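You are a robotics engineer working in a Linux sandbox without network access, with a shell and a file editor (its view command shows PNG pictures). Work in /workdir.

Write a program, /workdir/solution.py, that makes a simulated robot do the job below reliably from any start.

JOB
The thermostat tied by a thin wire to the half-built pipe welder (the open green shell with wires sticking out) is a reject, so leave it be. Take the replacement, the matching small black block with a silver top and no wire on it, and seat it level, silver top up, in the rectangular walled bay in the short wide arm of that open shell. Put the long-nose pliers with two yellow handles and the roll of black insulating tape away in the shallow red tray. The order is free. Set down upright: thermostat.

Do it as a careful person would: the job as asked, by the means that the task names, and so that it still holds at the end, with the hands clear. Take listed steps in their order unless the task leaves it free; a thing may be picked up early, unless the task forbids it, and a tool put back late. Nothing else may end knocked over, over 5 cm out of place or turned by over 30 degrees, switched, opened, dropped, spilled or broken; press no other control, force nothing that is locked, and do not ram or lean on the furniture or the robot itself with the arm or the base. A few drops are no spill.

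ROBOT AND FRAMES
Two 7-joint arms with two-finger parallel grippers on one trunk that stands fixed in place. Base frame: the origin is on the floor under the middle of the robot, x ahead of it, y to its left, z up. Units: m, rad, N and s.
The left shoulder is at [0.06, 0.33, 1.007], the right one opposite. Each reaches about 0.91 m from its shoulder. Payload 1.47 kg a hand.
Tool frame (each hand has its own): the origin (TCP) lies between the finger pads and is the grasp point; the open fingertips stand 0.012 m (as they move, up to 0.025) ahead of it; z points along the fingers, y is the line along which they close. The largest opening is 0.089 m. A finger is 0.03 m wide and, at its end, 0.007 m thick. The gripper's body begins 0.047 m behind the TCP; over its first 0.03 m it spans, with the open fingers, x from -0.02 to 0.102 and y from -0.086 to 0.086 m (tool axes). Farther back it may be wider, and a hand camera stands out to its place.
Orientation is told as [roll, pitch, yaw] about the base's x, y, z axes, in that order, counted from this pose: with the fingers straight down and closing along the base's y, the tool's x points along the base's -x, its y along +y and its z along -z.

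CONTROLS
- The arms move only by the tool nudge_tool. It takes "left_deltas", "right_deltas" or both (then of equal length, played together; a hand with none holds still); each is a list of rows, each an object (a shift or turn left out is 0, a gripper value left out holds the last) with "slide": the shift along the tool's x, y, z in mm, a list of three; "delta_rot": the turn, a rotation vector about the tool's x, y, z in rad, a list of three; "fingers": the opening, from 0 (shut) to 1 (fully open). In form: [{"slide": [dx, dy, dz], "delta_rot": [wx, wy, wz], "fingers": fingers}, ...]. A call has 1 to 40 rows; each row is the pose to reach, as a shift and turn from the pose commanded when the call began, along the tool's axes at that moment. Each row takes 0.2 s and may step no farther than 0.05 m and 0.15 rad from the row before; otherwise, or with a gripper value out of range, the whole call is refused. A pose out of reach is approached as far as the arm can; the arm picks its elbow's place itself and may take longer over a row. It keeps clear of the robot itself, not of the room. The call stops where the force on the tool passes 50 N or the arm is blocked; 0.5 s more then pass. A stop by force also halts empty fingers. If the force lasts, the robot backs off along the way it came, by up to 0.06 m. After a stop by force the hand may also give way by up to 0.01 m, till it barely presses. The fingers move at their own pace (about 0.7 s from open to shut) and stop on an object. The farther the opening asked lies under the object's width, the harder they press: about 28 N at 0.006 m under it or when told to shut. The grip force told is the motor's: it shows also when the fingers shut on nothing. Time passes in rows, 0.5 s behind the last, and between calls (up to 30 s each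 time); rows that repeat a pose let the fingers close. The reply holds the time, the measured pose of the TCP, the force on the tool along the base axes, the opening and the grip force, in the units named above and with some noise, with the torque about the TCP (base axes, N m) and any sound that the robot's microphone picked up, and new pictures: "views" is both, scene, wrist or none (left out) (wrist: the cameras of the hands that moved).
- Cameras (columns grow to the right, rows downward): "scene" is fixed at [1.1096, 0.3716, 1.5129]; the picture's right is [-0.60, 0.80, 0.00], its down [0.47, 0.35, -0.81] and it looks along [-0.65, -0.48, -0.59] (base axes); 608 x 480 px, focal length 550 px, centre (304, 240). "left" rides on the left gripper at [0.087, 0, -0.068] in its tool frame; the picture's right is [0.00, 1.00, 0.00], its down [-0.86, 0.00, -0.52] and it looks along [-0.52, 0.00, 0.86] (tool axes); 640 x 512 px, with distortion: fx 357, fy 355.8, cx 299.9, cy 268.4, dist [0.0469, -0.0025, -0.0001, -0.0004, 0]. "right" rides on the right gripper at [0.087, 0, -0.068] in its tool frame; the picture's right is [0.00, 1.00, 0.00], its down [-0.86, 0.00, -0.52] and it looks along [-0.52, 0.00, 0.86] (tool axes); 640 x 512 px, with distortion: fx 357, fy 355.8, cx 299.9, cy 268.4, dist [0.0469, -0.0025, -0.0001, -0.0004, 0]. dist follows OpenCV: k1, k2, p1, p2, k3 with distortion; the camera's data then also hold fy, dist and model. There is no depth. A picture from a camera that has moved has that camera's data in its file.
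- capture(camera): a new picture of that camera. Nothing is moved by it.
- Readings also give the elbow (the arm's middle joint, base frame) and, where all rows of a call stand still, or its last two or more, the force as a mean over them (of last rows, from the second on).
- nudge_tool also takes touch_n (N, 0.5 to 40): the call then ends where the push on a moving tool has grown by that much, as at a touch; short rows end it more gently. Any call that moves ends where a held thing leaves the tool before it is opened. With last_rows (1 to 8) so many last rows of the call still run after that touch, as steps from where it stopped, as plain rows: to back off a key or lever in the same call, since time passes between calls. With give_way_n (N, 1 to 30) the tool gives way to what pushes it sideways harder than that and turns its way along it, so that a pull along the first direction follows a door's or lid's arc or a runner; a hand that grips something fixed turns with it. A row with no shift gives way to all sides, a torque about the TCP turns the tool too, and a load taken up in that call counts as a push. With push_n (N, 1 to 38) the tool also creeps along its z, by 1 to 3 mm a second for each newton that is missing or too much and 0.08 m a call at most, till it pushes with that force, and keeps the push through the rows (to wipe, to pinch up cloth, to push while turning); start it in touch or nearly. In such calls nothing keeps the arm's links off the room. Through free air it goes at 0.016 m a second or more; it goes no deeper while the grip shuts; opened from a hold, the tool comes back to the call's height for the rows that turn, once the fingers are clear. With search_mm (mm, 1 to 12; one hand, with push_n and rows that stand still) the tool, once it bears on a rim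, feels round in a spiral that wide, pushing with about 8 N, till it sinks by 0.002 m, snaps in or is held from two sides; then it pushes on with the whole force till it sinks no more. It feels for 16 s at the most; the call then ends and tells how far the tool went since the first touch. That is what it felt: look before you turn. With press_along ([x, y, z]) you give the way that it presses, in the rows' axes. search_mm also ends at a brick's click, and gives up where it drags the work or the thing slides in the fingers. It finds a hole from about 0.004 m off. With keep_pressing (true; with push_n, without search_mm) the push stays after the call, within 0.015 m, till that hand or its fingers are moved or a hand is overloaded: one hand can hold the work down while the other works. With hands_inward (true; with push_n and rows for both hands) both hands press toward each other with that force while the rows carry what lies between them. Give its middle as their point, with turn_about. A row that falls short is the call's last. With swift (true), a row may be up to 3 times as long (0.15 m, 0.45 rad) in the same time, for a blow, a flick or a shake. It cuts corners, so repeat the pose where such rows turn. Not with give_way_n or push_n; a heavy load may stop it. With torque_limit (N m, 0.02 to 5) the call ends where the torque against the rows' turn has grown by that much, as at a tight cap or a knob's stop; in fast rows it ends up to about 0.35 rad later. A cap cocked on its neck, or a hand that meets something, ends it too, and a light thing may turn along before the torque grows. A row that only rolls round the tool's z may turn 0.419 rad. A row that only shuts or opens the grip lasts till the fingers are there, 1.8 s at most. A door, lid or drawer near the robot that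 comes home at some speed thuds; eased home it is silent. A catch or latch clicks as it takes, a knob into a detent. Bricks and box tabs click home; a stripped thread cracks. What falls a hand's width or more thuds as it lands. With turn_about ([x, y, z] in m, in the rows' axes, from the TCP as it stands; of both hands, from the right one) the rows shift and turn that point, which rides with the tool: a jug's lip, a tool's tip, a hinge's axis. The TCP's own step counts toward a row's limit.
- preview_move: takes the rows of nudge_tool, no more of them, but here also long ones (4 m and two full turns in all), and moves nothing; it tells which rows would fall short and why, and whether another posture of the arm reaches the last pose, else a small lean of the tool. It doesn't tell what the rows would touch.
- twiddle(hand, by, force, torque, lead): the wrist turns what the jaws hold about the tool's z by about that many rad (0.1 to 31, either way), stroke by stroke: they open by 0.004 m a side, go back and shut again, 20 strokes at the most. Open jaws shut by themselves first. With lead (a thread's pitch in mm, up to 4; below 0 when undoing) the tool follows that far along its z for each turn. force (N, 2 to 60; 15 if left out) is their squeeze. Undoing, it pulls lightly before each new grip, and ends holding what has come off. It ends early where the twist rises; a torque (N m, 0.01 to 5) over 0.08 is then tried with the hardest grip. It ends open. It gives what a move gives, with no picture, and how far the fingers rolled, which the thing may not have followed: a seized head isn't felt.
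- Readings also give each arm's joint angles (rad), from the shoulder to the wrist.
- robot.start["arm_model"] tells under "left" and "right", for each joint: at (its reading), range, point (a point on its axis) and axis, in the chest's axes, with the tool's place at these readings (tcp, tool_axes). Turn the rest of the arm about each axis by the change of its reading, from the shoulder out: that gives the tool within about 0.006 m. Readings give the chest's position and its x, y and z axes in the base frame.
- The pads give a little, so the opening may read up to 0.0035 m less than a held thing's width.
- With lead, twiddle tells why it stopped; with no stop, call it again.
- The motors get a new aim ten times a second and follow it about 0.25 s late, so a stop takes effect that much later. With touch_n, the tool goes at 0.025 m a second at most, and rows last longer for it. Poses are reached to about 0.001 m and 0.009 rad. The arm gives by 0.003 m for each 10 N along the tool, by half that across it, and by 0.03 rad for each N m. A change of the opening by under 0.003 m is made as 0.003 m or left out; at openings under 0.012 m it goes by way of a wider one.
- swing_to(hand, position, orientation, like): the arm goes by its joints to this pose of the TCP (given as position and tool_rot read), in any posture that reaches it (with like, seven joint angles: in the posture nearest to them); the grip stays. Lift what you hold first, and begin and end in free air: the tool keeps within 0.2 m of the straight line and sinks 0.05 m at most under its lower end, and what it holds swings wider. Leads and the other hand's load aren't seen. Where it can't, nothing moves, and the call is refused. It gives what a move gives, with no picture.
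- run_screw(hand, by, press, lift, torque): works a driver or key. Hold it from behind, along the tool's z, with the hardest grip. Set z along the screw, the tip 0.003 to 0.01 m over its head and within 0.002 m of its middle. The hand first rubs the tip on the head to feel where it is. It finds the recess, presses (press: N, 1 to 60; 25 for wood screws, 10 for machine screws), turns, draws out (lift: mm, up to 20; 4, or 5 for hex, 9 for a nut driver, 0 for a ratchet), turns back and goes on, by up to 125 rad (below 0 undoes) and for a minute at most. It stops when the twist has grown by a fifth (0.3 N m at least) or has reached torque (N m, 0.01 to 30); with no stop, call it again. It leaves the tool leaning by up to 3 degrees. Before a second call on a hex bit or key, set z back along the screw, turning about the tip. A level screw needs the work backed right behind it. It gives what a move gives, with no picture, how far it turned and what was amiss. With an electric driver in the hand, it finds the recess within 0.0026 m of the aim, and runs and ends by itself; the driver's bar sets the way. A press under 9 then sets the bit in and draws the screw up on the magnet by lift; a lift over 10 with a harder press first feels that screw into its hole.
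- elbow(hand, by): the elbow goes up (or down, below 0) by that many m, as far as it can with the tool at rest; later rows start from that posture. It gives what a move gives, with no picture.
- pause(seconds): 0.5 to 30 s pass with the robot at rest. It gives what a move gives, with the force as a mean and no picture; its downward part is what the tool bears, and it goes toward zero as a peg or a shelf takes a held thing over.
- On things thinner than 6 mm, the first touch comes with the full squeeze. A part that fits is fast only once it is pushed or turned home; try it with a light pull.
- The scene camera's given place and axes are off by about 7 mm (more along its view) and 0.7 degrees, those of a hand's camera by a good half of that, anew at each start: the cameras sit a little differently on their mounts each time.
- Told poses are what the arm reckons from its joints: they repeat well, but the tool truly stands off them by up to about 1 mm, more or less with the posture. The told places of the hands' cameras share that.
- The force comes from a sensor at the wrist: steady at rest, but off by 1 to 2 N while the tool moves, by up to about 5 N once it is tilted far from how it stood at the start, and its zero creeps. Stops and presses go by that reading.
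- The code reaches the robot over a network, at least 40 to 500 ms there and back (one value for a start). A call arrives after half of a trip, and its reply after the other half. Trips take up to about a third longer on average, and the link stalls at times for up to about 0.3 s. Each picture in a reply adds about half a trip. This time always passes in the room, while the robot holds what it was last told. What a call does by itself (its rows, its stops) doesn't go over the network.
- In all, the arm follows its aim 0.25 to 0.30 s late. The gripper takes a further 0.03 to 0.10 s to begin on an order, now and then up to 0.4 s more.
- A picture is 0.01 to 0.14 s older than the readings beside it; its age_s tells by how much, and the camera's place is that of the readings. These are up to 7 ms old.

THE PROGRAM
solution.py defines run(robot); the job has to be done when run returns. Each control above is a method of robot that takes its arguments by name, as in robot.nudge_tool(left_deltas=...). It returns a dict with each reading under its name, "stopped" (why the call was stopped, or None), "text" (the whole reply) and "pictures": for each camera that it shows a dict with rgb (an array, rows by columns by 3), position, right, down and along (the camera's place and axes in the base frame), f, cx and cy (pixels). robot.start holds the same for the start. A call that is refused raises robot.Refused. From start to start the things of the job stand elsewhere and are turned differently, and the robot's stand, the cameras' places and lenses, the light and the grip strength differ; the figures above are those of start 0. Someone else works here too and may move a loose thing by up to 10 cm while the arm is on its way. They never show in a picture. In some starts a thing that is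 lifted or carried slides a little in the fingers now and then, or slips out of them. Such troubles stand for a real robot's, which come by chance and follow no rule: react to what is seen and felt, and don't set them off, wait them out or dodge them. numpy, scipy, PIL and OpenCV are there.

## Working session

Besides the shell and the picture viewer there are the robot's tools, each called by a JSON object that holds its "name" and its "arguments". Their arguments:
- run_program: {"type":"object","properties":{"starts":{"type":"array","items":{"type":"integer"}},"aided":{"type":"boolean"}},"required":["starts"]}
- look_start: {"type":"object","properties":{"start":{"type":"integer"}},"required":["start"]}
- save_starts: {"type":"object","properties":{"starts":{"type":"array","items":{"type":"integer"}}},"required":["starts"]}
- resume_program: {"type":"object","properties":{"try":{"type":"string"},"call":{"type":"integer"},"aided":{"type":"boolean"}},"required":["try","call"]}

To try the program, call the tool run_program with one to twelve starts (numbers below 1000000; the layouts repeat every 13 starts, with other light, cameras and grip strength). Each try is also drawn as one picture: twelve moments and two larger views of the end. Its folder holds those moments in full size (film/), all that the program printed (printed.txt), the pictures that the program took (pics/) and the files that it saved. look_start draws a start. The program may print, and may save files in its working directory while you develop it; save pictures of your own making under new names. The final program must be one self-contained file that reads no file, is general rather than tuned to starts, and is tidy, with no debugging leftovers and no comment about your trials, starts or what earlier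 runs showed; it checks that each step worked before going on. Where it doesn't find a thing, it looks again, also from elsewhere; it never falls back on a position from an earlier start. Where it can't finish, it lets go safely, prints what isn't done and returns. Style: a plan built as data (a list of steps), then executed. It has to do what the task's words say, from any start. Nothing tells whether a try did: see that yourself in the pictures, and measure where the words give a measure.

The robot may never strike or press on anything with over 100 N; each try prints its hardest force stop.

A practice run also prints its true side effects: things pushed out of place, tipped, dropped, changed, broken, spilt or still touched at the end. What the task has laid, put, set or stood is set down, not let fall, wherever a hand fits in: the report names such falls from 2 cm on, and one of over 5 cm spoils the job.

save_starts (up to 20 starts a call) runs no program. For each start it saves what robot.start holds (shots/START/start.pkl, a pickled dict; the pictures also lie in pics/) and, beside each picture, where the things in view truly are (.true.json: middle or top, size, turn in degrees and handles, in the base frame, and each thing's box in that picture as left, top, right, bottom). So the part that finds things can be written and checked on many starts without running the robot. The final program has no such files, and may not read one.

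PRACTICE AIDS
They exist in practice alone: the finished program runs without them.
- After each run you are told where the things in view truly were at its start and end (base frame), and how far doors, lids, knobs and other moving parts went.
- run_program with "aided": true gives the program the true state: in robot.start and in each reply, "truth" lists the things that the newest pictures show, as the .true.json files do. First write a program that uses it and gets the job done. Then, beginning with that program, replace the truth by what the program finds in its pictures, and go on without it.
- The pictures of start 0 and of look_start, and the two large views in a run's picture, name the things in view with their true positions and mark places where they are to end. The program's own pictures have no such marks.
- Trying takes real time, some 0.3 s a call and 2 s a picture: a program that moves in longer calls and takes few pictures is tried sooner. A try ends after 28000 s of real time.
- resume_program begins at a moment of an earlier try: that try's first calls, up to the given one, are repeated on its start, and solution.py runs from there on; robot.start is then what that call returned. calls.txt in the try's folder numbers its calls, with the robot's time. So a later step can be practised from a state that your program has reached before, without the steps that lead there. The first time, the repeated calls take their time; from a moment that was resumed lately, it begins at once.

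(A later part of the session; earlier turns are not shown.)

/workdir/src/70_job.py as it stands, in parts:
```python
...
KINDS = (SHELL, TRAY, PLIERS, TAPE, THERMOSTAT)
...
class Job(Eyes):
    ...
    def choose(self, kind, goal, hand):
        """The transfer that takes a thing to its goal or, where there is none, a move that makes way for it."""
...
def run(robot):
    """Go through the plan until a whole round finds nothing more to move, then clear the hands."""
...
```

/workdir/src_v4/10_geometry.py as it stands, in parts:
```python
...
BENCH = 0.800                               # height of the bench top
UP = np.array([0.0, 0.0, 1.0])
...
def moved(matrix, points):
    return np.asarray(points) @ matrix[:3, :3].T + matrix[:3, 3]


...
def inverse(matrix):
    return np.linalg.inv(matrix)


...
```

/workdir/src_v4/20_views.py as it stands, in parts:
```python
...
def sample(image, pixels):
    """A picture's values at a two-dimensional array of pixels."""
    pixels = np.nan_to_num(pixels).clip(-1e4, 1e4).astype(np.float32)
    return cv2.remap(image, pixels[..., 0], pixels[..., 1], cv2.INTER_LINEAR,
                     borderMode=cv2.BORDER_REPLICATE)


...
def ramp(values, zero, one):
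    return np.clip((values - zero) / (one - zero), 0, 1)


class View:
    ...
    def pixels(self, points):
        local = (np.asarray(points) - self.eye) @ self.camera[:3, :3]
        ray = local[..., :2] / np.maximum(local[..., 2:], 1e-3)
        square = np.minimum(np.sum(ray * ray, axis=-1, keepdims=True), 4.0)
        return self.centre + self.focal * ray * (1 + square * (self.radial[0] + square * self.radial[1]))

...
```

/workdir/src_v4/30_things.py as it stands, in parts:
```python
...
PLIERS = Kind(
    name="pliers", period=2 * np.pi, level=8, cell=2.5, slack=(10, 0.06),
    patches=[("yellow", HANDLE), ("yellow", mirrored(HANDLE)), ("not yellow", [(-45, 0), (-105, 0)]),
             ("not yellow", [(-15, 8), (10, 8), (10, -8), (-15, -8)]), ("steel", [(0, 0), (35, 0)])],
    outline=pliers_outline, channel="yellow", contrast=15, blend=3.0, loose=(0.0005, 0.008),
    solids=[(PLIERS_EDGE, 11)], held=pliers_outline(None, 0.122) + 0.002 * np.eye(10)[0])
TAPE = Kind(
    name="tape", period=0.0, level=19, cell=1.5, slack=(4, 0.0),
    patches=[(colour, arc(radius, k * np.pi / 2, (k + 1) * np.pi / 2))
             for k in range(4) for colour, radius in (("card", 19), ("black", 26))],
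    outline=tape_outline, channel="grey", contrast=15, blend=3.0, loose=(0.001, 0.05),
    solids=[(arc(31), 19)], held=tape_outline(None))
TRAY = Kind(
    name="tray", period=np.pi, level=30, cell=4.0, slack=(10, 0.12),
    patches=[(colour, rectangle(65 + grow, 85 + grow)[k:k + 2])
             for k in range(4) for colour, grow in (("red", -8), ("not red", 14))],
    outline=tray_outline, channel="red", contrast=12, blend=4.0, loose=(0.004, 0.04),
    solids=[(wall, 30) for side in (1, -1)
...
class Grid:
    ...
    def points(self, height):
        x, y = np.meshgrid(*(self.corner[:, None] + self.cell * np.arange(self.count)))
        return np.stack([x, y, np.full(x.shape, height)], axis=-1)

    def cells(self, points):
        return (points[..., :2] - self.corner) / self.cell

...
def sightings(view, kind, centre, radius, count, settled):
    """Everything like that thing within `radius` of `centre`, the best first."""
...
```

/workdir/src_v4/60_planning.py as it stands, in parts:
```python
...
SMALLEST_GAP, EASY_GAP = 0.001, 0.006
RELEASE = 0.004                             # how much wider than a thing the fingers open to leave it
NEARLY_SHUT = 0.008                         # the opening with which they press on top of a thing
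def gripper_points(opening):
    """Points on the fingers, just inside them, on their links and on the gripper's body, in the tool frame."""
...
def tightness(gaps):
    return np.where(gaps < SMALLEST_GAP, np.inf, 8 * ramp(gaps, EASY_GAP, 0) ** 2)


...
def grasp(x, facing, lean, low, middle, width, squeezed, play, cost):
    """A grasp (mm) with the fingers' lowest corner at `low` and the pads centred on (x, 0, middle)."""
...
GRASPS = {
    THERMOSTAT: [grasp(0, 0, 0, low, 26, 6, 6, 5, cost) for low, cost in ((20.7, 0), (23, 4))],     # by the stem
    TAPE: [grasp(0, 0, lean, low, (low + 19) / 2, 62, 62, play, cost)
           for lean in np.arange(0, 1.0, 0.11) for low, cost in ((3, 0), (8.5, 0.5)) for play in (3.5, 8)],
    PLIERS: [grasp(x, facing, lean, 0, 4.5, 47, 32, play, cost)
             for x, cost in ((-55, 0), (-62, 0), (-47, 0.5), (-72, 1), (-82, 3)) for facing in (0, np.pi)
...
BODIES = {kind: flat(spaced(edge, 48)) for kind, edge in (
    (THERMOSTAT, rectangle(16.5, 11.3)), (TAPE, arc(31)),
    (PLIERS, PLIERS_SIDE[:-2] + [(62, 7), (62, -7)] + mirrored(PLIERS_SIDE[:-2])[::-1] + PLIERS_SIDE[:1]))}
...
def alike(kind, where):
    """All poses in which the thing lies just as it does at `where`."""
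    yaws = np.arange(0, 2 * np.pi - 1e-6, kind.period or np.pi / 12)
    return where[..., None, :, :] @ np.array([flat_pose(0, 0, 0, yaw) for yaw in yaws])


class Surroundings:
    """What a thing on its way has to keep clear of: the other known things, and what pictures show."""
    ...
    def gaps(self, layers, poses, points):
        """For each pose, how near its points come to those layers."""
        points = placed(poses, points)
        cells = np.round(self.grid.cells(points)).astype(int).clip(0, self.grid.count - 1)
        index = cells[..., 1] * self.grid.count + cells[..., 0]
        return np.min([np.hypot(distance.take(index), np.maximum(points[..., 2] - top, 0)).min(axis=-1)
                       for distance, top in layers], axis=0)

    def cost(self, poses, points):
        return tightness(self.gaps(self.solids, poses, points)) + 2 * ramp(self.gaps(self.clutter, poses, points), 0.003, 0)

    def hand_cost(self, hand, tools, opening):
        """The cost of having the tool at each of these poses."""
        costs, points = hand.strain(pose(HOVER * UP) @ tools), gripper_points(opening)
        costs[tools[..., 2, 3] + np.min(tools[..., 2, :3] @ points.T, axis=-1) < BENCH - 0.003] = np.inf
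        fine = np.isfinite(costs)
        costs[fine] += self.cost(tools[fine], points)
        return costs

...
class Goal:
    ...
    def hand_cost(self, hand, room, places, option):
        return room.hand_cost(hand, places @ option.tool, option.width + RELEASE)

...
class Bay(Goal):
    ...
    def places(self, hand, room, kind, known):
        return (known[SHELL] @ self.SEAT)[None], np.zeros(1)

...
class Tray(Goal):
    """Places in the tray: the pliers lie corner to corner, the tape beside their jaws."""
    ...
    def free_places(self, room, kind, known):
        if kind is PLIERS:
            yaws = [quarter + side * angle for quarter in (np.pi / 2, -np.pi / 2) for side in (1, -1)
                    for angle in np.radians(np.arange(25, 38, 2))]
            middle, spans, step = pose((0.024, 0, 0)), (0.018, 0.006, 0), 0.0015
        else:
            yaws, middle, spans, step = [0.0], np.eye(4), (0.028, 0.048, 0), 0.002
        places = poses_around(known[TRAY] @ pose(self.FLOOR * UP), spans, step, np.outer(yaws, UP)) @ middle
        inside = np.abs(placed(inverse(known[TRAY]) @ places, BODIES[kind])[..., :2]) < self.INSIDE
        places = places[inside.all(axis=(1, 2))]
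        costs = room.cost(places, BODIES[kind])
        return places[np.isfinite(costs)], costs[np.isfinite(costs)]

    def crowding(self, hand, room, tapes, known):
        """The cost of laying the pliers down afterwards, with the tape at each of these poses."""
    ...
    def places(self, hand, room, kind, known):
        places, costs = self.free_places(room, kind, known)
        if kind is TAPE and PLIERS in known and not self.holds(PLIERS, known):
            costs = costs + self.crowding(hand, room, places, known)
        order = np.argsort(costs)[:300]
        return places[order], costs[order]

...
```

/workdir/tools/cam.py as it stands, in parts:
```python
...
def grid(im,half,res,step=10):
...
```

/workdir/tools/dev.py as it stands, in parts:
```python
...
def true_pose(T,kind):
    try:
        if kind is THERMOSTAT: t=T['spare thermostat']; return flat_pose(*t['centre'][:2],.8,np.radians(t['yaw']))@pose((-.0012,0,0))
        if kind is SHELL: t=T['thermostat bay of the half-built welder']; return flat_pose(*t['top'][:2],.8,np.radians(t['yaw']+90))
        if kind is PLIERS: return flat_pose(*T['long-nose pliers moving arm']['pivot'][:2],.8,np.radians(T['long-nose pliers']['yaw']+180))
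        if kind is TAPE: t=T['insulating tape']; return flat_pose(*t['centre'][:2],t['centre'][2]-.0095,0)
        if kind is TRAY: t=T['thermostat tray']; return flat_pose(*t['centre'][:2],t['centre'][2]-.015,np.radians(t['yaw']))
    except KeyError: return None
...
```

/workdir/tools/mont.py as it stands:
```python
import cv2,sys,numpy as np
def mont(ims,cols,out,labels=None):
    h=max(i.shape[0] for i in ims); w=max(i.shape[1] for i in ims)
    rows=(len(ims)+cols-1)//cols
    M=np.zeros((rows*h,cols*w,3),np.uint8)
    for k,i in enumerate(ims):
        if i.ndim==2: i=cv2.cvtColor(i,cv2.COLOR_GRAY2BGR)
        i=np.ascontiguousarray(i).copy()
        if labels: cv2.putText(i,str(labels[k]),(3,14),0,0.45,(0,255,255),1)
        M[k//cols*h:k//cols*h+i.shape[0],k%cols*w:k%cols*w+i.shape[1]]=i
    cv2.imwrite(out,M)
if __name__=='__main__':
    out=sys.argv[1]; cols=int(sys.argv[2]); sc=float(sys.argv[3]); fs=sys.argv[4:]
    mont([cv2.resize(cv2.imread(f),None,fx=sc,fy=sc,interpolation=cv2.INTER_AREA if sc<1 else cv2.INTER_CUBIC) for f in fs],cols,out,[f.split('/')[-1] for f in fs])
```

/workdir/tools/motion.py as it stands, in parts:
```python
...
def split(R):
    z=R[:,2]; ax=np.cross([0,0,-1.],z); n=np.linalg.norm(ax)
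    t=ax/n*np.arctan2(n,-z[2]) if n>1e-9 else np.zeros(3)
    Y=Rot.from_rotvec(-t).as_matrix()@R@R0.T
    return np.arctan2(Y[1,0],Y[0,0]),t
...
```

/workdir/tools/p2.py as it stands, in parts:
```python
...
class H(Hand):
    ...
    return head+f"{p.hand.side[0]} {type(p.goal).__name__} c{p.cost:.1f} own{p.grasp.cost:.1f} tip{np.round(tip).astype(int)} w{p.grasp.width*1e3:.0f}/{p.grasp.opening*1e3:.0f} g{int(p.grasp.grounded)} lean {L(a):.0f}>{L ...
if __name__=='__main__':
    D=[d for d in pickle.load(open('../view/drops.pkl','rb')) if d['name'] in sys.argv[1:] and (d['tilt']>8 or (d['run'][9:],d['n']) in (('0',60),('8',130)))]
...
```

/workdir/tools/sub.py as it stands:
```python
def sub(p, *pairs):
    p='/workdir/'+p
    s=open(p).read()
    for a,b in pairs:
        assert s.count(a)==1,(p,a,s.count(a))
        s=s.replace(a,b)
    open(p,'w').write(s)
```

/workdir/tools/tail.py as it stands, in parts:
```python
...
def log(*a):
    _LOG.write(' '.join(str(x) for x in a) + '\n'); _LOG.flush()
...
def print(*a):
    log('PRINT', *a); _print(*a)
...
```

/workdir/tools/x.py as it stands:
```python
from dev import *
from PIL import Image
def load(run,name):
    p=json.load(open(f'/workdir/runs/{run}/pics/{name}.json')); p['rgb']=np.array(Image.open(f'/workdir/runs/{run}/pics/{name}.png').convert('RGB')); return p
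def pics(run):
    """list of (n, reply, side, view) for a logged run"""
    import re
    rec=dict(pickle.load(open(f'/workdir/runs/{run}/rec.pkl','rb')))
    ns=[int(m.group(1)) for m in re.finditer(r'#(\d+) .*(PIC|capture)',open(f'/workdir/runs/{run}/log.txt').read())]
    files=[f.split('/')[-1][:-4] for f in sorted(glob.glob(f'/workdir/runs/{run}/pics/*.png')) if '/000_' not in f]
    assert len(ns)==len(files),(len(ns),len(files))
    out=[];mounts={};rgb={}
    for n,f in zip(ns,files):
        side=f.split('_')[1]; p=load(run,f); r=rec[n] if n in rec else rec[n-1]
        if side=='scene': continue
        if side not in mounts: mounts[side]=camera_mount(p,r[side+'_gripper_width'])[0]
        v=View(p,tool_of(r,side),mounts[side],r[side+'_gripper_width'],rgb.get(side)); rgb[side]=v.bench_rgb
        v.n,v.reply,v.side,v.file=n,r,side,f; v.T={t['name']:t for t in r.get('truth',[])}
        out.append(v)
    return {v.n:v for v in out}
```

View /workdir/view/a.png

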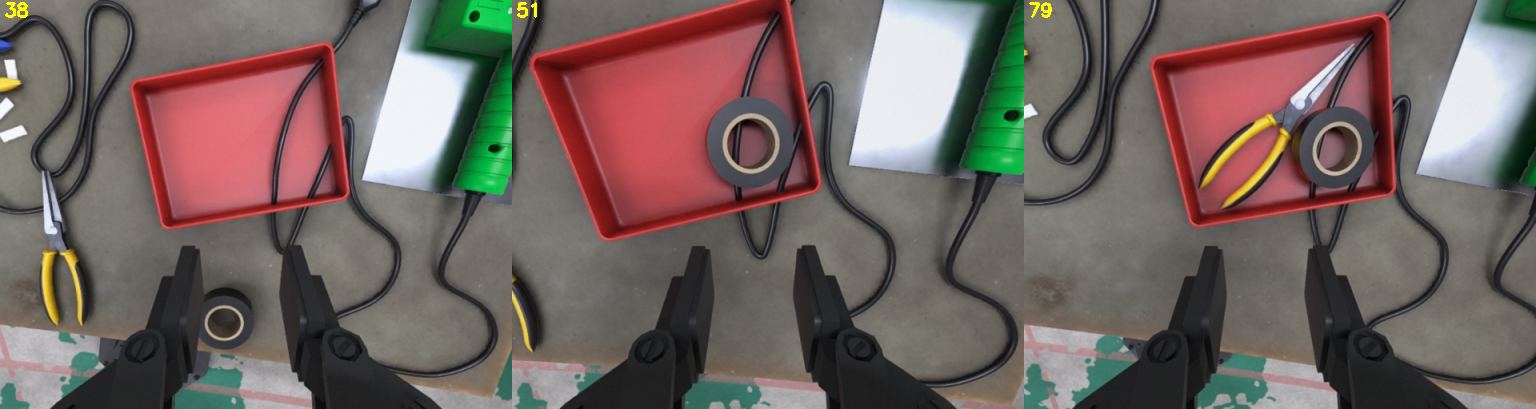

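```bash
cd /workdir; cat > /tmp/e.py <<'EOF'
import sys; sys.path.insert(0,'tools')
from sub import sub
sub('src/60_planning.py',
('''    def cost(self, poses, points):
        return tightness(self.gaps(self.solids, poses, points)) + 2 * ramp(self.gaps(self.clutter, poses, points), 0.003, 0)
''','''    def thing_cost(self, places, points):
        """The cost of laying a thing at each of these places: near walls, or on a cord."""
        beneath = self.gaps(self.clutter, places[:, None], points[:, None] - 0.03 * UP) < 0.002
        return tightness(self.gaps(self.solids, places, points)) + CORD * beneath.mean(axis=1)
'''),
('''        costs[fine] += self.cost(tools[fine], points)
''','''        costs[fine] += (tightness(self.gaps(self.solids, tools[fine], points))
                        + 2 * ramp(self.gaps(self.clutter, tools[fine], points), 0.003, 0))
'''),
('costs = room.cost(places, BODIES[kind])','costs = room.thing_cost(places, BODIES[kind])'),
('''RELEASE = 0.004 ''','''CORD = 30
RELEASE = 0.004 '''))
EOF
python /tmp/e.py; cat > tools/p5.py <<'EOF'
from p2 import *
import dev
def one(run):
    V=pics(run); n=0
    for l in open(f'../runs/{run}/log.txt'):
        if l.startswith('  #'): n=int(l.split()[0][1:])
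        if l.startswith('PLAN tape'): break
    ns=[k for k in sorted(V) if k<=n]; T={}
    for k in ns: T.update(V[k].T)
    job=Job.__new__(Job); job.hands={s:H(s) for s in('left','right')}; job.misses={k:[] for k in KINDS}
    job.known={kk:true_pose(T,kk) for kk in KINDS if true_pose(T,kk) is not None}
    job.wide_views=[V[k] for k in ns[:2]]; job.close_views=[V[k] for k in ns[-3:]]; job.ground=[w[:3,3] for w in job.known.values()]
    v=V[ns[-2]]; job.known[TRAY]=sightings(v,TRAY,job.known[TRAY][:2,3],.03,1,on_bench)[0].pose
    im=v.rgb[:,:,::-1].astype(np.uint8).copy(); out=run[4:]; known=dict(job.known)
    for w,col in zip(eval(os.environ.get('W','(0,30)')),((255,255,0),(0,255,0))):
        dev.CORD=w; job.known=dict(known)
        for k in (TAPE,PLIERS):
            try: p=job.choose(k,Tray(),job.hands['right'])
            except Exception as e: out+=f' | {e}'; continue
            if not p.goal.kind: out+=' | bench'; continue
            job.known[k]=p.place
            out+=f" | {k.name[:2]} c{p.cost:.1f} g{1e3*p.room.gaps(p.room.solids,p.place@p.grasp.tool,gripper_points(p.grasp.width+RELEASE)):.1f} b{1e3*p.room.gaps(p.room.solids,p.place,BODIES[k]):.1f}"
            cv2.polylines(im,[v.pixels(moved(p.place,BODIES[k])).astype(np.int32)],True,col,1)
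    c=v.pixels(known[TRAY][:3,3]); im=cv2.getRectSubPix(im,(320,300),tuple(map(float,c))); cv2.putText(im,run[9:],(4,16),0,.6,(0,255,255),2)
    return out,im
if __name__=='__main__':
    R=Pool(2).map(one,sys.argv[1:]); print(*[r[0] for r in R],sep='\n'); ims=[r[1] for r in R]
    while len(ims)%5: ims.append(0*ims[0])
    cv2.imwrite('/workdir/view/a.png',np.vstack([np.hstack(ims[i:i+5]) for i in range(0,len(ims),5)]))
EOF
cd tools; time python p5.py 022_start0 026_start105 026_start106 023_start3 026_start110 026_start111 022_start8 023_start9 026_start114 026_start116
```

```text
start0 | ta c7.1 g4.0 b11.6 | pl c2.4 g11.6 b3.2 | ta c7.7 g3.6 b7.4 | pl c2.4 g11.6 b3.2
start105 | ta c13.0 g4.0 b13.0 | pl c6.2 g6.0 b2.0 | ta c13.7 g4.0 b13.0 | pl c7.4 g6.0 b2.0
start106 | ta c7.1 g4.2 b13.2 | pl c2.9 g10.6 b2.8 | ta c7.1 g4.2 b13.2 | pl c2.9 g10.6 b2.8
start3 | ta c9.7 g4.0 b7.0 | pl c2.3 g5.0 b3.6 | ta c9.7 g4.0 b7.0 | pl c2.3 g5.0 b3.6
start110 | ta c8.9 g3.1 b11.0 | pl c3.1 g6.4 b4.0 | ta c9.5 g4.0 b13.8 | pl c5.7 g6.0 b3.0
start111 | ta c7.7 g4.0 b7.0 | pl c15.0 g3.0 b3.6 | ta c7.7 g4.0 b7.0 | pl c15.0 g3.0 b3.6
start8 | ta c9.8 g5.0 b5.4 | pl c3.8 g15.7 b2.8 | ta c9.8 g5.0 b5.4 | pl c4.4 g15.7 b2.8
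start9 | ta c11.2 g3.2 b14.0 | pl c4.9 g5.4 b2.2 | ta c13.0 g3.2 b14.0 | pl c6.7 g10.2 b2.0
start114 | ta c20.3 g5.2 b7.4 | pl c7.5 g12.8 b2.2 | ta c20.3 g5.2 b7.4 | pl c7.5 g9.8 b2.2
start116 | ta c21.8 g2.0 b9.6 | pl c10.1 g4.2 b2.0 | ta c23.1 g2.0 b9.6 | pl c11.4 g4.2 b2.0
real	3m8.227s
user	5m1.385s
sys	0m36.004s
```

View /workdir/view/a.png

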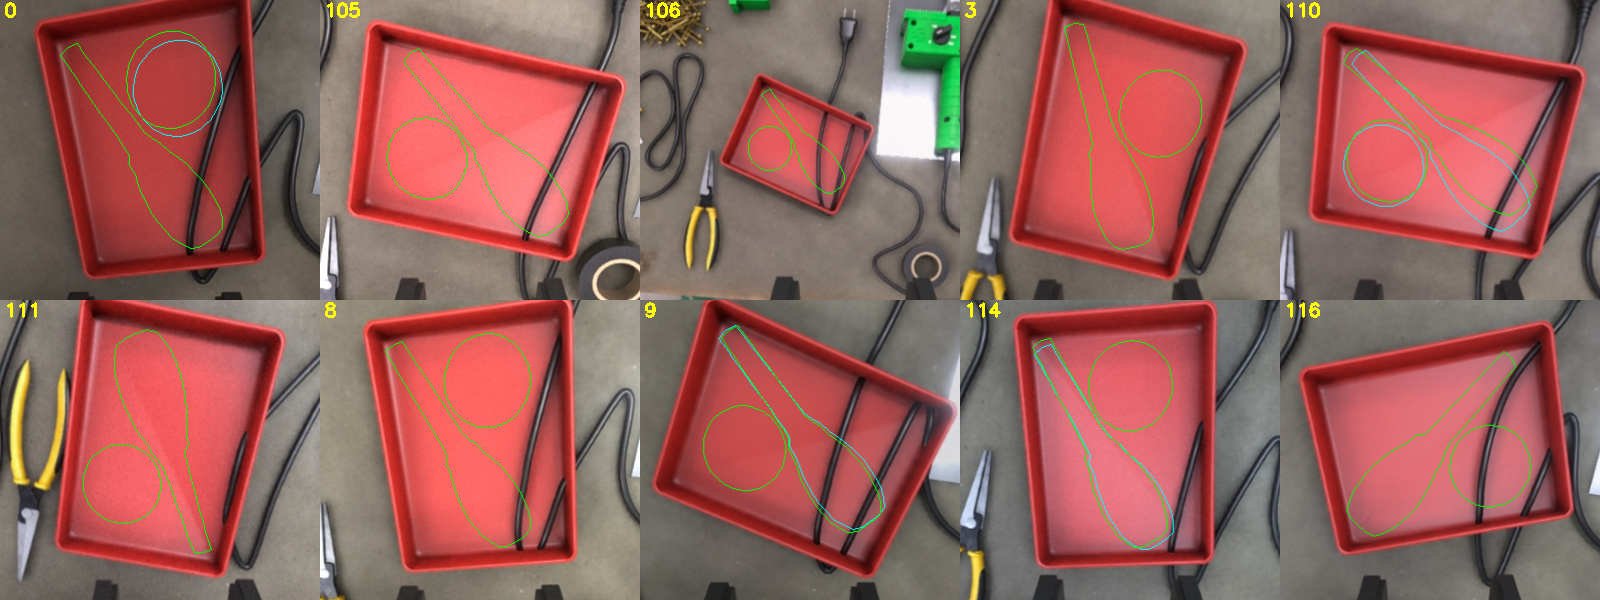

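```bash
cd /workdir/tools; cat > p6.py <<'EOF'
from p2 import *
import dev
run=sys.argv[1]
V=pics(run); n=0
for l in open(f'../runs/{run}/log.txt'):
    if l.startswith('  #'): n=int(l.split()[0][1:])
    if l.startswith('PLAN tape'): break
ns=[k for k in sorted(V) if k<=n]; T={}
for k in ns: T.update(V[k].T)
known={kk:true_pose(T,kk) for kk in KINDS if true_pose(T,kk) is not None}
v=V[ns[-2]]; known[TRAY]=sightings(v,TRAY,known[TRAY][:2,3],.03,1,on_bench)[0].pose
room=Surroundings(known,TAPE,TRAY,[V[k] for k in ns[:2]+ns[-3:]],[]); hand=H('right'); goal=Tray()
dev.CORD=0
pl,c=goal.free_places(room,TAPE,known); cr=goal.crowding(hand,room,pl,known)
hc=np.min([o.cost+goal.hand_cost(hand,room,alike(TAPE,pl),o).min(axis=1) for o in GRASPS[TAPE]],axis=0)
loc=(inverse(known[TRAY])@pl)[:,:2,3]*1e3
be=(room.gaps(room.clutter,pl[:,None],BODIES[TAPE][:,None]-.03*UP)<.002).sum(1)
for sx in (1,-1):
  for sy in (1,-1):
    m=(loc[:,0]*sx>0)&(loc[:,1]*sy>0); t=np.where(m,c+cr+hc,np.inf); i=t.argmin()
    print(sx,sy,'best',np.round(t[i],1),'own/crowd/hand',np.round([c[i],cr[i],hc[i]],1),loc[i],'on cord',be[i],'min hand',np.round(hc[m].min(),1))
im=sample(v.rgb,v.pixels(room.grid.points(BENCH+.004)))[:,:,::-1].astype(np.uint8).copy(); im2=im.copy(); im2[room.clutter[0][0]==0]=(255,0,255)
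x,y=room.grid.cells(known[TRAY][:3,3]).astype(int)
cv2.imwrite('../view/a.png',cv2.resize(np.hstack([i[y-130:y+130,x-130:x+130] for i in (im,im2)]),None,fx=2,fy=2))
EOF
python p6.py 026_start116
```

```text
1 1 best 44.8 own/crowd/hand [ 0.  40.   4.8] [ 0. 28.] on cord 0 min hand 4.8
1 -1 best 45.1 own/crowd/hand [ 0.  40.   5.1] [  0. -12.] on cord 5 min hand 5.1
-1 1 best 43.6 own/crowd/hand [ 0.  40.   3.6] [-24.  24.] on cord 0 min hand 3.4
-1 -1 best 21.8 own/crowd/hand [ 0.  12.5  9.3] [-20. -36.] on cord 1 min hand 3.6
```

View /workdir/view/a.png

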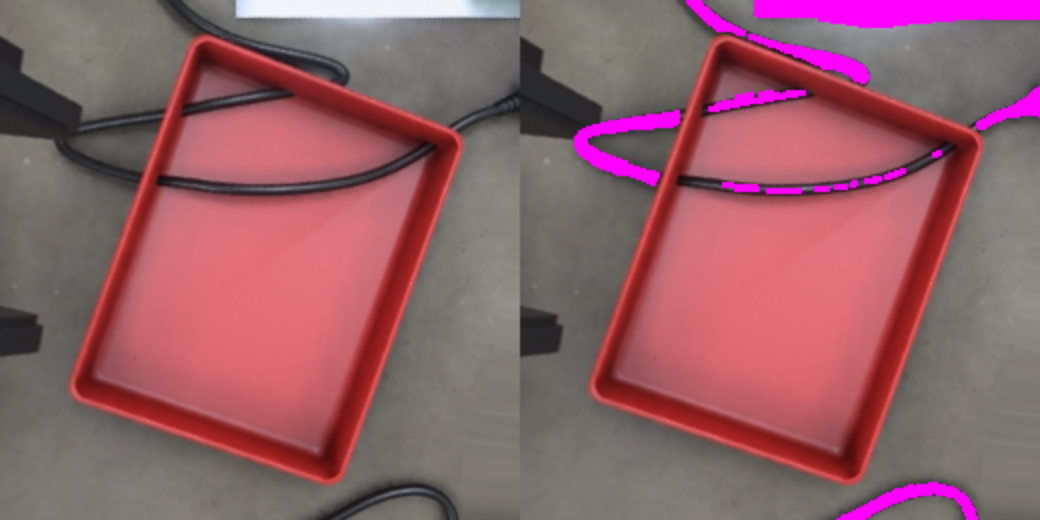

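```bash
cd /workdir && ls && diff -r src src_v4; wc -l src/*.py; cat build.sh
```

```text
__pycache__
build.sh
pics
runs
shots
solution.py
src
src_v1
src_v2
src_v3
src_v4
start0
tools
view
diff -r src/60_planning.py src_v4/60_planning.py
7d6
< CORD = 30
177,180c176,177
<     def thing_cost(self, places, points):
<         """The cost of laying a thing at each of these places: near walls, or on a cord."""
<         beneath = self.gaps(self.clutter, places[:, None], points[:, None] - 0.03 * UP) < 0.002
<         return tightness(self.gaps(self.solids, places, points)) + CORD * beneath.mean(axis=1)
---
>     def cost(self, poses, points):
>         return tightness(self.gaps(self.solids, poses, points)) + 2 * ramp(self.gaps(self.clutter, poses, points), 0.003, 0)
187,188c184
<         costs[fine] += (tightness(self.gaps(self.solids, tools[fine], points))
<                         + 2 * ramp(self.gaps(self.clutter, tools[fine], points), 0.003, 0))
---
>         costs[fine] += self.cost(tools[fine], points)
324c320
<         costs = room.thing_cost(places, BODIES[kind])
---
>         costs = room.cost(places, BODIES[kind])
   96 src/10_geometry.py
  212 src/20_views.py
  285 src/30_things.py
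  108 src/35_tumbled.py
   27 src/40_calibration.py
  149 src/50_hand.py
  377 src/60_planning.py
  376 src/70_job.py
 1630 total
#!/bin/sh
cd /workdir
if [ "$1" = final ]; then cat src/*.py > solution.py; else cat src/*.py tools/tail.py > solution.py; fi
python -m py_compile solution.py && wc -l solution.py
```

```bash
cd /workdir && cp src_v4/60_planning.py src/ && cat src/10_geometry.py src/20_views.py
```

```text
"""Seat the spare thermostat in the pipe welder's bay; put pliers and tape in the red tray.

Things are found by matching their shapes in the hand cameras' pictures. Grasps and places
are chosen by checking the gripper's shape and the arm's reach against what was seen.
Lengths are in m and angles in rad; a pose is a 4 x 4 matrix in the base frame.
"""
from dataclasses import dataclass
from itertools import product

import cv2
import numpy as np
from scipy.spatial.transform import Rotation

MM = 0.001
BENCH = 0.800                               # height of the bench top
UP = np.array([0.0, 0.0, 1.0])


class Trouble(Exception):
    """A step did not work; the text says why."""


# ---------------------------------------------------------------- poses

def turn(vector):
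    return Rotation.from_rotvec(vector).as_matrix()


def pose(position=(0, 0, 0), rotation=None):
    matrix = np.tile(np.eye(4), (*np.shape(position)[:-1], 1, 1))
    matrix[..., :3, 3] = position
    if rotation is not None:
        matrix[..., :3, :3] = rotation
    return matrix


def flat_pose(x, y, z, yaw):
    return pose((x, y, z), turn(yaw * UP))


def shifted(matrix, shift):
    return pose(matrix[:3, 3] + shift, matrix[:3, :3])


def moved(matrix, points):
    return np.asarray(points) @ matrix[:3, :3].T + matrix[:3, 3]


def placed(poses, points):
    """The points as they lie at each of the poses."""
    return points @ np.swapaxes(poses[..., :3, :3], -1, -2) + poses[..., None, :3, 3]


def inverse(matrix):
    return np.linalg.inv(matrix)


def nudged(matrix, change):
    """A pose shifted and turned about its own origin, along its own axes."""
    return matrix @ pose(change[..., :3], turn(change[..., 3:]))


def difference(start, end):
    """The shift and turn that nudge one pose into the other."""
    offset = inverse(start) @ end
    return np.r_[offset[:3, 3], Rotation.from_matrix(offset[:3, :3]).as_rotvec()]


def heading(matrix):
    return np.arctan2(matrix[1, 0], matrix[0, 0])


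def tilt(matrix):
    return np.arccos(np.clip(matrix[2, 2], -1, 1))


def on_bench(matrix):
    return flat_pose(*matrix[:2, 3], BENCH, heading(matrix))


def apart(a, b):
    """Distance between two poses as seen from above."""
    return np.linalg.norm(a[:2, 3] - b[:2, 3])


def wrapped(angle, period=2 * np.pi):
    return (angle + period / 2) % period - period / 2


def unit(vectors):
    return vectors / (np.linalg.norm(vectors, axis=-1, keepdims=True) + 1e-12)


def bearing(angle):
    return np.array([np.cos(angle), np.sin(angle), 0.0])


# ---------------------------------------------------------------- pictures

FULL_OPENING = 0.0888
CAMERA_DIP = np.radians(31.2)
CAMERA_ON_TOOL = pose((0.087, 0, -0.068), np.array([
    [0, -np.cos(CAMERA_DIP), -np.sin(CAMERA_DIP)],
    [1, 0, 0],
    [0, -np.sin(CAMERA_DIP), np.cos(CAMERA_DIP)]]))


def fingertip(opening):
    """How far the fingertips stand ahead of the TCP; they ride on swinging links."""
    return np.sqrt(0.055 ** 2 - (opening / 2 - 0.009) ** 2) - 0.030


def sample(image, pixels):
    """A picture's values at a two-dimensional array of pixels."""
    pixels = np.nan_to_num(pixels).clip(-1e4, 1e4).astype(np.float32)
    return cv2.remap(image, pixels[..., 0], pixels[..., 1], cv2.INTER_LINEAR,
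                     borderMode=cv2.BORDER_REPLICATE)


def blur(image, sigma):
    return cv2.GaussianBlur(image, (0, 0), sigma)


def ramp(values, zero, one):
    return np.clip((values - zero) / (one - zero), 0, 1)


class View:
    """A hand camera's picture, taken with the tool at `tool`; `mount` is the camera's pose on the tool."""

    def __init__(self, picture, tool, mount=CAMERA_ON_TOOL, opening=None, bench_rgb=None):
        self.rgb = picture["rgb"].astype(np.float32)
        self.focal = np.array([picture["f"], picture.get("fy", picture["f"])])
        self.centre = np.array([picture["cx"], picture["cy"]])
        self.radial = np.array(picture.get("dist", (0, 0)))[:2]
        self.tool, self.camera = tool, tool @ mount
        self.eye = self.camera[:3, 3]
        self.clear = np.zeros(self.rgb.shape[:2], np.float32)
        self.clear[3:-3, 3:-3] = 1
        if opening is not None:
            self.hide_fingers(opening)
        self.bench_rgb = self.commonest_colour() if bench_rgb is None else bench_rgb
        self.colours = {}

    def commonest_colour(self):
        """The bench's colour: the median of the dull pixels over the work area."""
        points = np.mgrid[0.6:0.95:0.005, -0.45:0.3:0.005, BENCH:BENCH:1j].reshape(3, -1).T
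        colours = sample(self.rgb, self.pixels(points)[None])[0] + 8
        dull = self.shows(points) & (colours.max(axis=1) < 1.7 * colours.min(axis=1))
        return np.median(colours[dull] if dull.any() else colours, axis=0)

    def hide_fingers(self, opening):
        tip, half = fingertip(opening), opening / 2
        for side in (1, -1):
            corners = [(x, side * (half + y), tip + z) for x in (-0.016, 0.016) for y, z in
                       ((0, 0), (0.008, 0), (0.014, -0.008), (0.024, -0.05), (-0.004, -0.06))]
            self.hide(moved(self.tool, corners))

    def hide(self, points):
        """Leave out the part of the picture that lies behind these points."""
        cv2.fillConvexPoly(self.clear, cv2.convexHull(self.pixels(points).astype(np.int32)), 0)

    def pixels(self, points):
        local = (np.asarray(points) - self.eye) @ self.camera[:3, :3]
        ray = local[..., :2] / np.maximum(local[..., 2:], 1e-3)
        square = np.minimum(np.sum(ray * ray, axis=-1, keepdims=True), 4.0)
        return self.centre + self.focal * ray * (1 + square * (self.radial[0] + square * self.radial[1]))

    def shows(self, points):
        return sample(self.clear, self.pixels(points).reshape(1, -1, 2))[0] > 0.99

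    def scale(self, point):
        """Pixels per mm at a point."""
        return self.focal[0] * MM / max((point - self.eye) @ self.camera[:3, 2], 0.03)

    def channel(self, name):
        """A mix of the picture's colours in which one material stands out bright."""
        red, green, blue = cv2.split(self.rgb)
        return {"grey": lambda: (red + green + blue) / 3,
                "steel": lambda: 2 * blue - np.maximum(red, green),
                "green": lambda: green - 0.5 * np.maximum(red, blue),
                "yellow": lambda: np.minimum(red, green) - blue,
                "red": lambda: 200 * (red - green) / (red + green + 30)}[name]()

    def colour(self, name):
        """How much each pixel looks like a material, from 0 to 1; "not ..." gives the rest."""
        if name.startswith("not "):
            return 1 - self.colour(name[4:])
        if name not in self.colours:
            red, green, blue = cv2.split(np.log((blur(self.rgb, 0.7) + 8) / self.bench_rgb))
            rosy, cool, light = red - green, blue - (red + green) / 2, (red + green + blue) / 3
            self.colours[name] = {
                "red": lambda: ramp(rosy, 0.25, 0.45) * ramp(blue - green, -0.4, -0.2),
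                "yellow": lambda: ramp(cool, -0.3, -0.55) * ramp(np.abs(rosy), 0.45, 0.3),
                "green": lambda: ramp(rosy, -0.4, -0.7) * ramp(blue - green, -0.25, -0.45),
                "steel": lambda: ramp(cool, 0.04, 0.11) * ramp(light, -0.6, -0.3) * ramp(np.abs(rosy), 0.4, 0.25),
                "black": lambda: ramp(cool, 0.04, 0.12) * ramp(light, 0.5, 0.25),
                "dark": lambda: ramp(light, -0.6, -1.0),
                "vivid": lambda: ramp(np.abs(rosy), 0.45, 0.75),
                "card": lambda: ramp(light, -0.25, 0.05) * ramp(np.abs(cool + 0.07), 0.2, 0.12),
                "bench": lambda: ramp(np.abs(cool + 0.1), 0.26, 0.18) * ramp(np.abs(light + 0.1), 0.6, 0.4)
                * ramp(np.abs(rosy), 0.35, 0.2)}[name]()
        return self.colours[name]


# ---------------------------------------------------------------- fitting outlines to a picture

RISE, FALL, STEP, RIDGE = range(4)          # what the picture does across a line, going outward


def line(start, end, outward, kind, spacing=1.5):
    """Samples along a straight edge given in mm: rows of point, tangent, outward, kind."""
    start, end = np.array(start, float), np.array(end, float)
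    count = max(2, int(np.linalg.norm(end - start) / spacing) + 1)
    rest = np.r_[unit(end - start), outward, kind]
    return np.c_[np.linspace(start, end, count) * MM, np.tile(rest, (count, 1))]


def circle(x, y, z, radius, kind, count=16):
    angles = np.linspace(0, 2 * np.pi, count, endpoint=False)
    outward = np.c_[np.cos(angles), np.sin(angles), np.zeros(count)]
    return np.c_[(radius * outward + (x, y, z)) * MM, np.cross(UP, outward), outward, np.full(count, kind)]


def project_outline(view, outline, where):
    """Pixels of an outline's samples, with unit tangents and outward normals."""
    points = outline[:, :3]
    pixels = view.pixels(moved(where, points))
    tangent = unit(view.pixels(moved(where, points + 1e-4 * outline[:, 3:6])) - pixels)
    outward = view.pixels(moved(where, points + 1e-4 * outline[:, 6:9])) - pixels
    normal = tangent[:, ::-1] * (1, -1)
    return pixels, tangent, normal * np.sign(np.sum(normal * outward, axis=1, keepdims=True))


def edge_response(image, pixels, tangent, normal, kinds, reach, ridge):
    """How well each sample's kind of edge shows at each offset along its normal."""
    pad = int(round(2 * max(ridge, 1.0)))
    steps = np.arange(-2 * reach - pad, 2 * reach + pad + 1) / 2
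    across = pixels[:, None] + steps[:, None] * normal[:, None]
    profile = sum(sample(image, across + k * tangent[:, None]) for k in (-1.2, 0, 1.2)) / 3
    middle = np.arange(pad, len(steps) - pad)
    rise = profile[:, middle + 2] - profile[:, middle - 2]
    sides = profile[:, middle + pad], profile[:, middle - pad]
    crest = profile[:, middle] - 0.5 * (sides[0] + sides[1]) - 0.15 * np.abs(sides[0] - sides[1])
    response = np.choose(kinds[:, None], [rise, -rise, np.abs(rise), crest])
    return steps[middle], response


def find_edges(image, pixels, tangent, normal, kinds, reach, ridge):
    """Offset (px) of the best edge near each sample, and its strength."""
    steps, response = edge_response(image, pixels, tangent, normal, kinds, reach, ridge)
    best = np.argmax(response * np.exp(-0.5 * (steps / reach) ** 2), axis=1)
    rows, inner = np.arange(len(best)), best.clip(1, len(steps) - 2)
    before, peak, after = (response[rows, inner + k] for k in (-1, 0, 1))
    fraction = np.clip(0.5 * (before - after) / np.minimum(before - 2 * peak + after, -1e-6), -1, 1)
    return steps[inner] + 0.5 * fraction, np.where(best == inner, peak, 0)


def fit_outline(shots, start, prior, spread, reaches, contrast, ridge=2.0, least=0.7):
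    """Move an outline from `start` onto the edges in `shots`: triples of view, image and outline.

    `spread` says how far each of the six coordinates may stray from `prior`. Gives the pose
    and the support: the share of the visible outline that lies on an edge of that contrast.
    No less than the share `least` of the outline counts as visible.
    """
    def misses(x):
        where = nudged(prior, x * spread)
        return np.concatenate([np.sum((view.pixels(moved(where, points)) - targets) * normal, axis=1)
                               for view, points, targets, normal in matches])

    spread = np.array(spread, float)
    change = difference(prior, start) / spread
    for reach in reaches:
        matches, trust, count = [], [], 0
        for view, image, outline in shots:
            pixels, tangent, normal = project_outline(view, outline, nudged(prior, change * spread))
            offsets, strength = find_edges(image, pixels, tangent, normal, outline[:, 9].astype(int), reach, ridge)
            visible = sample(view.clear, pixels[None])[0] > 0.99
            used = visible & (strength > contrast)
            matches.append((view, outline[used, :3], (pixels + offsets[:, None] * normal)[used], normal[used]))
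            trust = np.r_[trust, np.minimum(strength[used] / (3 * contrast), 1)]
            count += max(visible.sum(), least * len(outline))
        for _ in range(5):
            miss = misses(change)
            slope = np.array([(misses(change + 0.01 * axis) - miss) / 0.01 for axis in np.eye(6)])
            weighted = slope * trust / (1 + (miss / max(0.6, reach / 3)) ** 2)
            change = change - np.linalg.solve(weighted @ slope.T + np.eye(6), weighted @ miss + change)
    return nudged(prior, change * spread), np.sum(ramp(misses(change) ** 2, 4, 0.1)) / count


def ranked(shots, poses, contrast, width):
    """The poses, first those at which the outline shows best; `width` is that of its edges."""
    scores = 0
    for view, image, outline in shots:
        inward, middle, outward = (view.pixels(placed(poses, outline[:, :3] + across * outline[:, 6:9]))
                                   for across in (-width, 0, width))
        inner, outer = sample(image, inward), sample(image, outward)
        crest = sample(image, middle) - np.maximum(outer, inner)
        response = np.choose(outline[:, 9].astype(int), [outer - inner, inner - outer, np.abs(outer - inner), crest])
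        scores = scores + np.sum(np.tanh(response / contrast) * sample(view.clear, middle), axis=1)
    return poses[np.argsort(-scores)]


def poses_around(where, spans, step, turns=((0, 0, 0),)):
    """A pose shifted over a grid along its own axes, with each of the turns."""
    ticks = [np.arange(-round(span / step), round(span / step) + 1) * step for span in spans]
    shifts = np.stack(np.meshgrid(*ticks), axis=-1).reshape(-1, 3)
    return nudged(where, np.hstack([np.tile(shifts, (len(turns), 1)), np.repeat(turns, len(shifts), axis=0)]))
```

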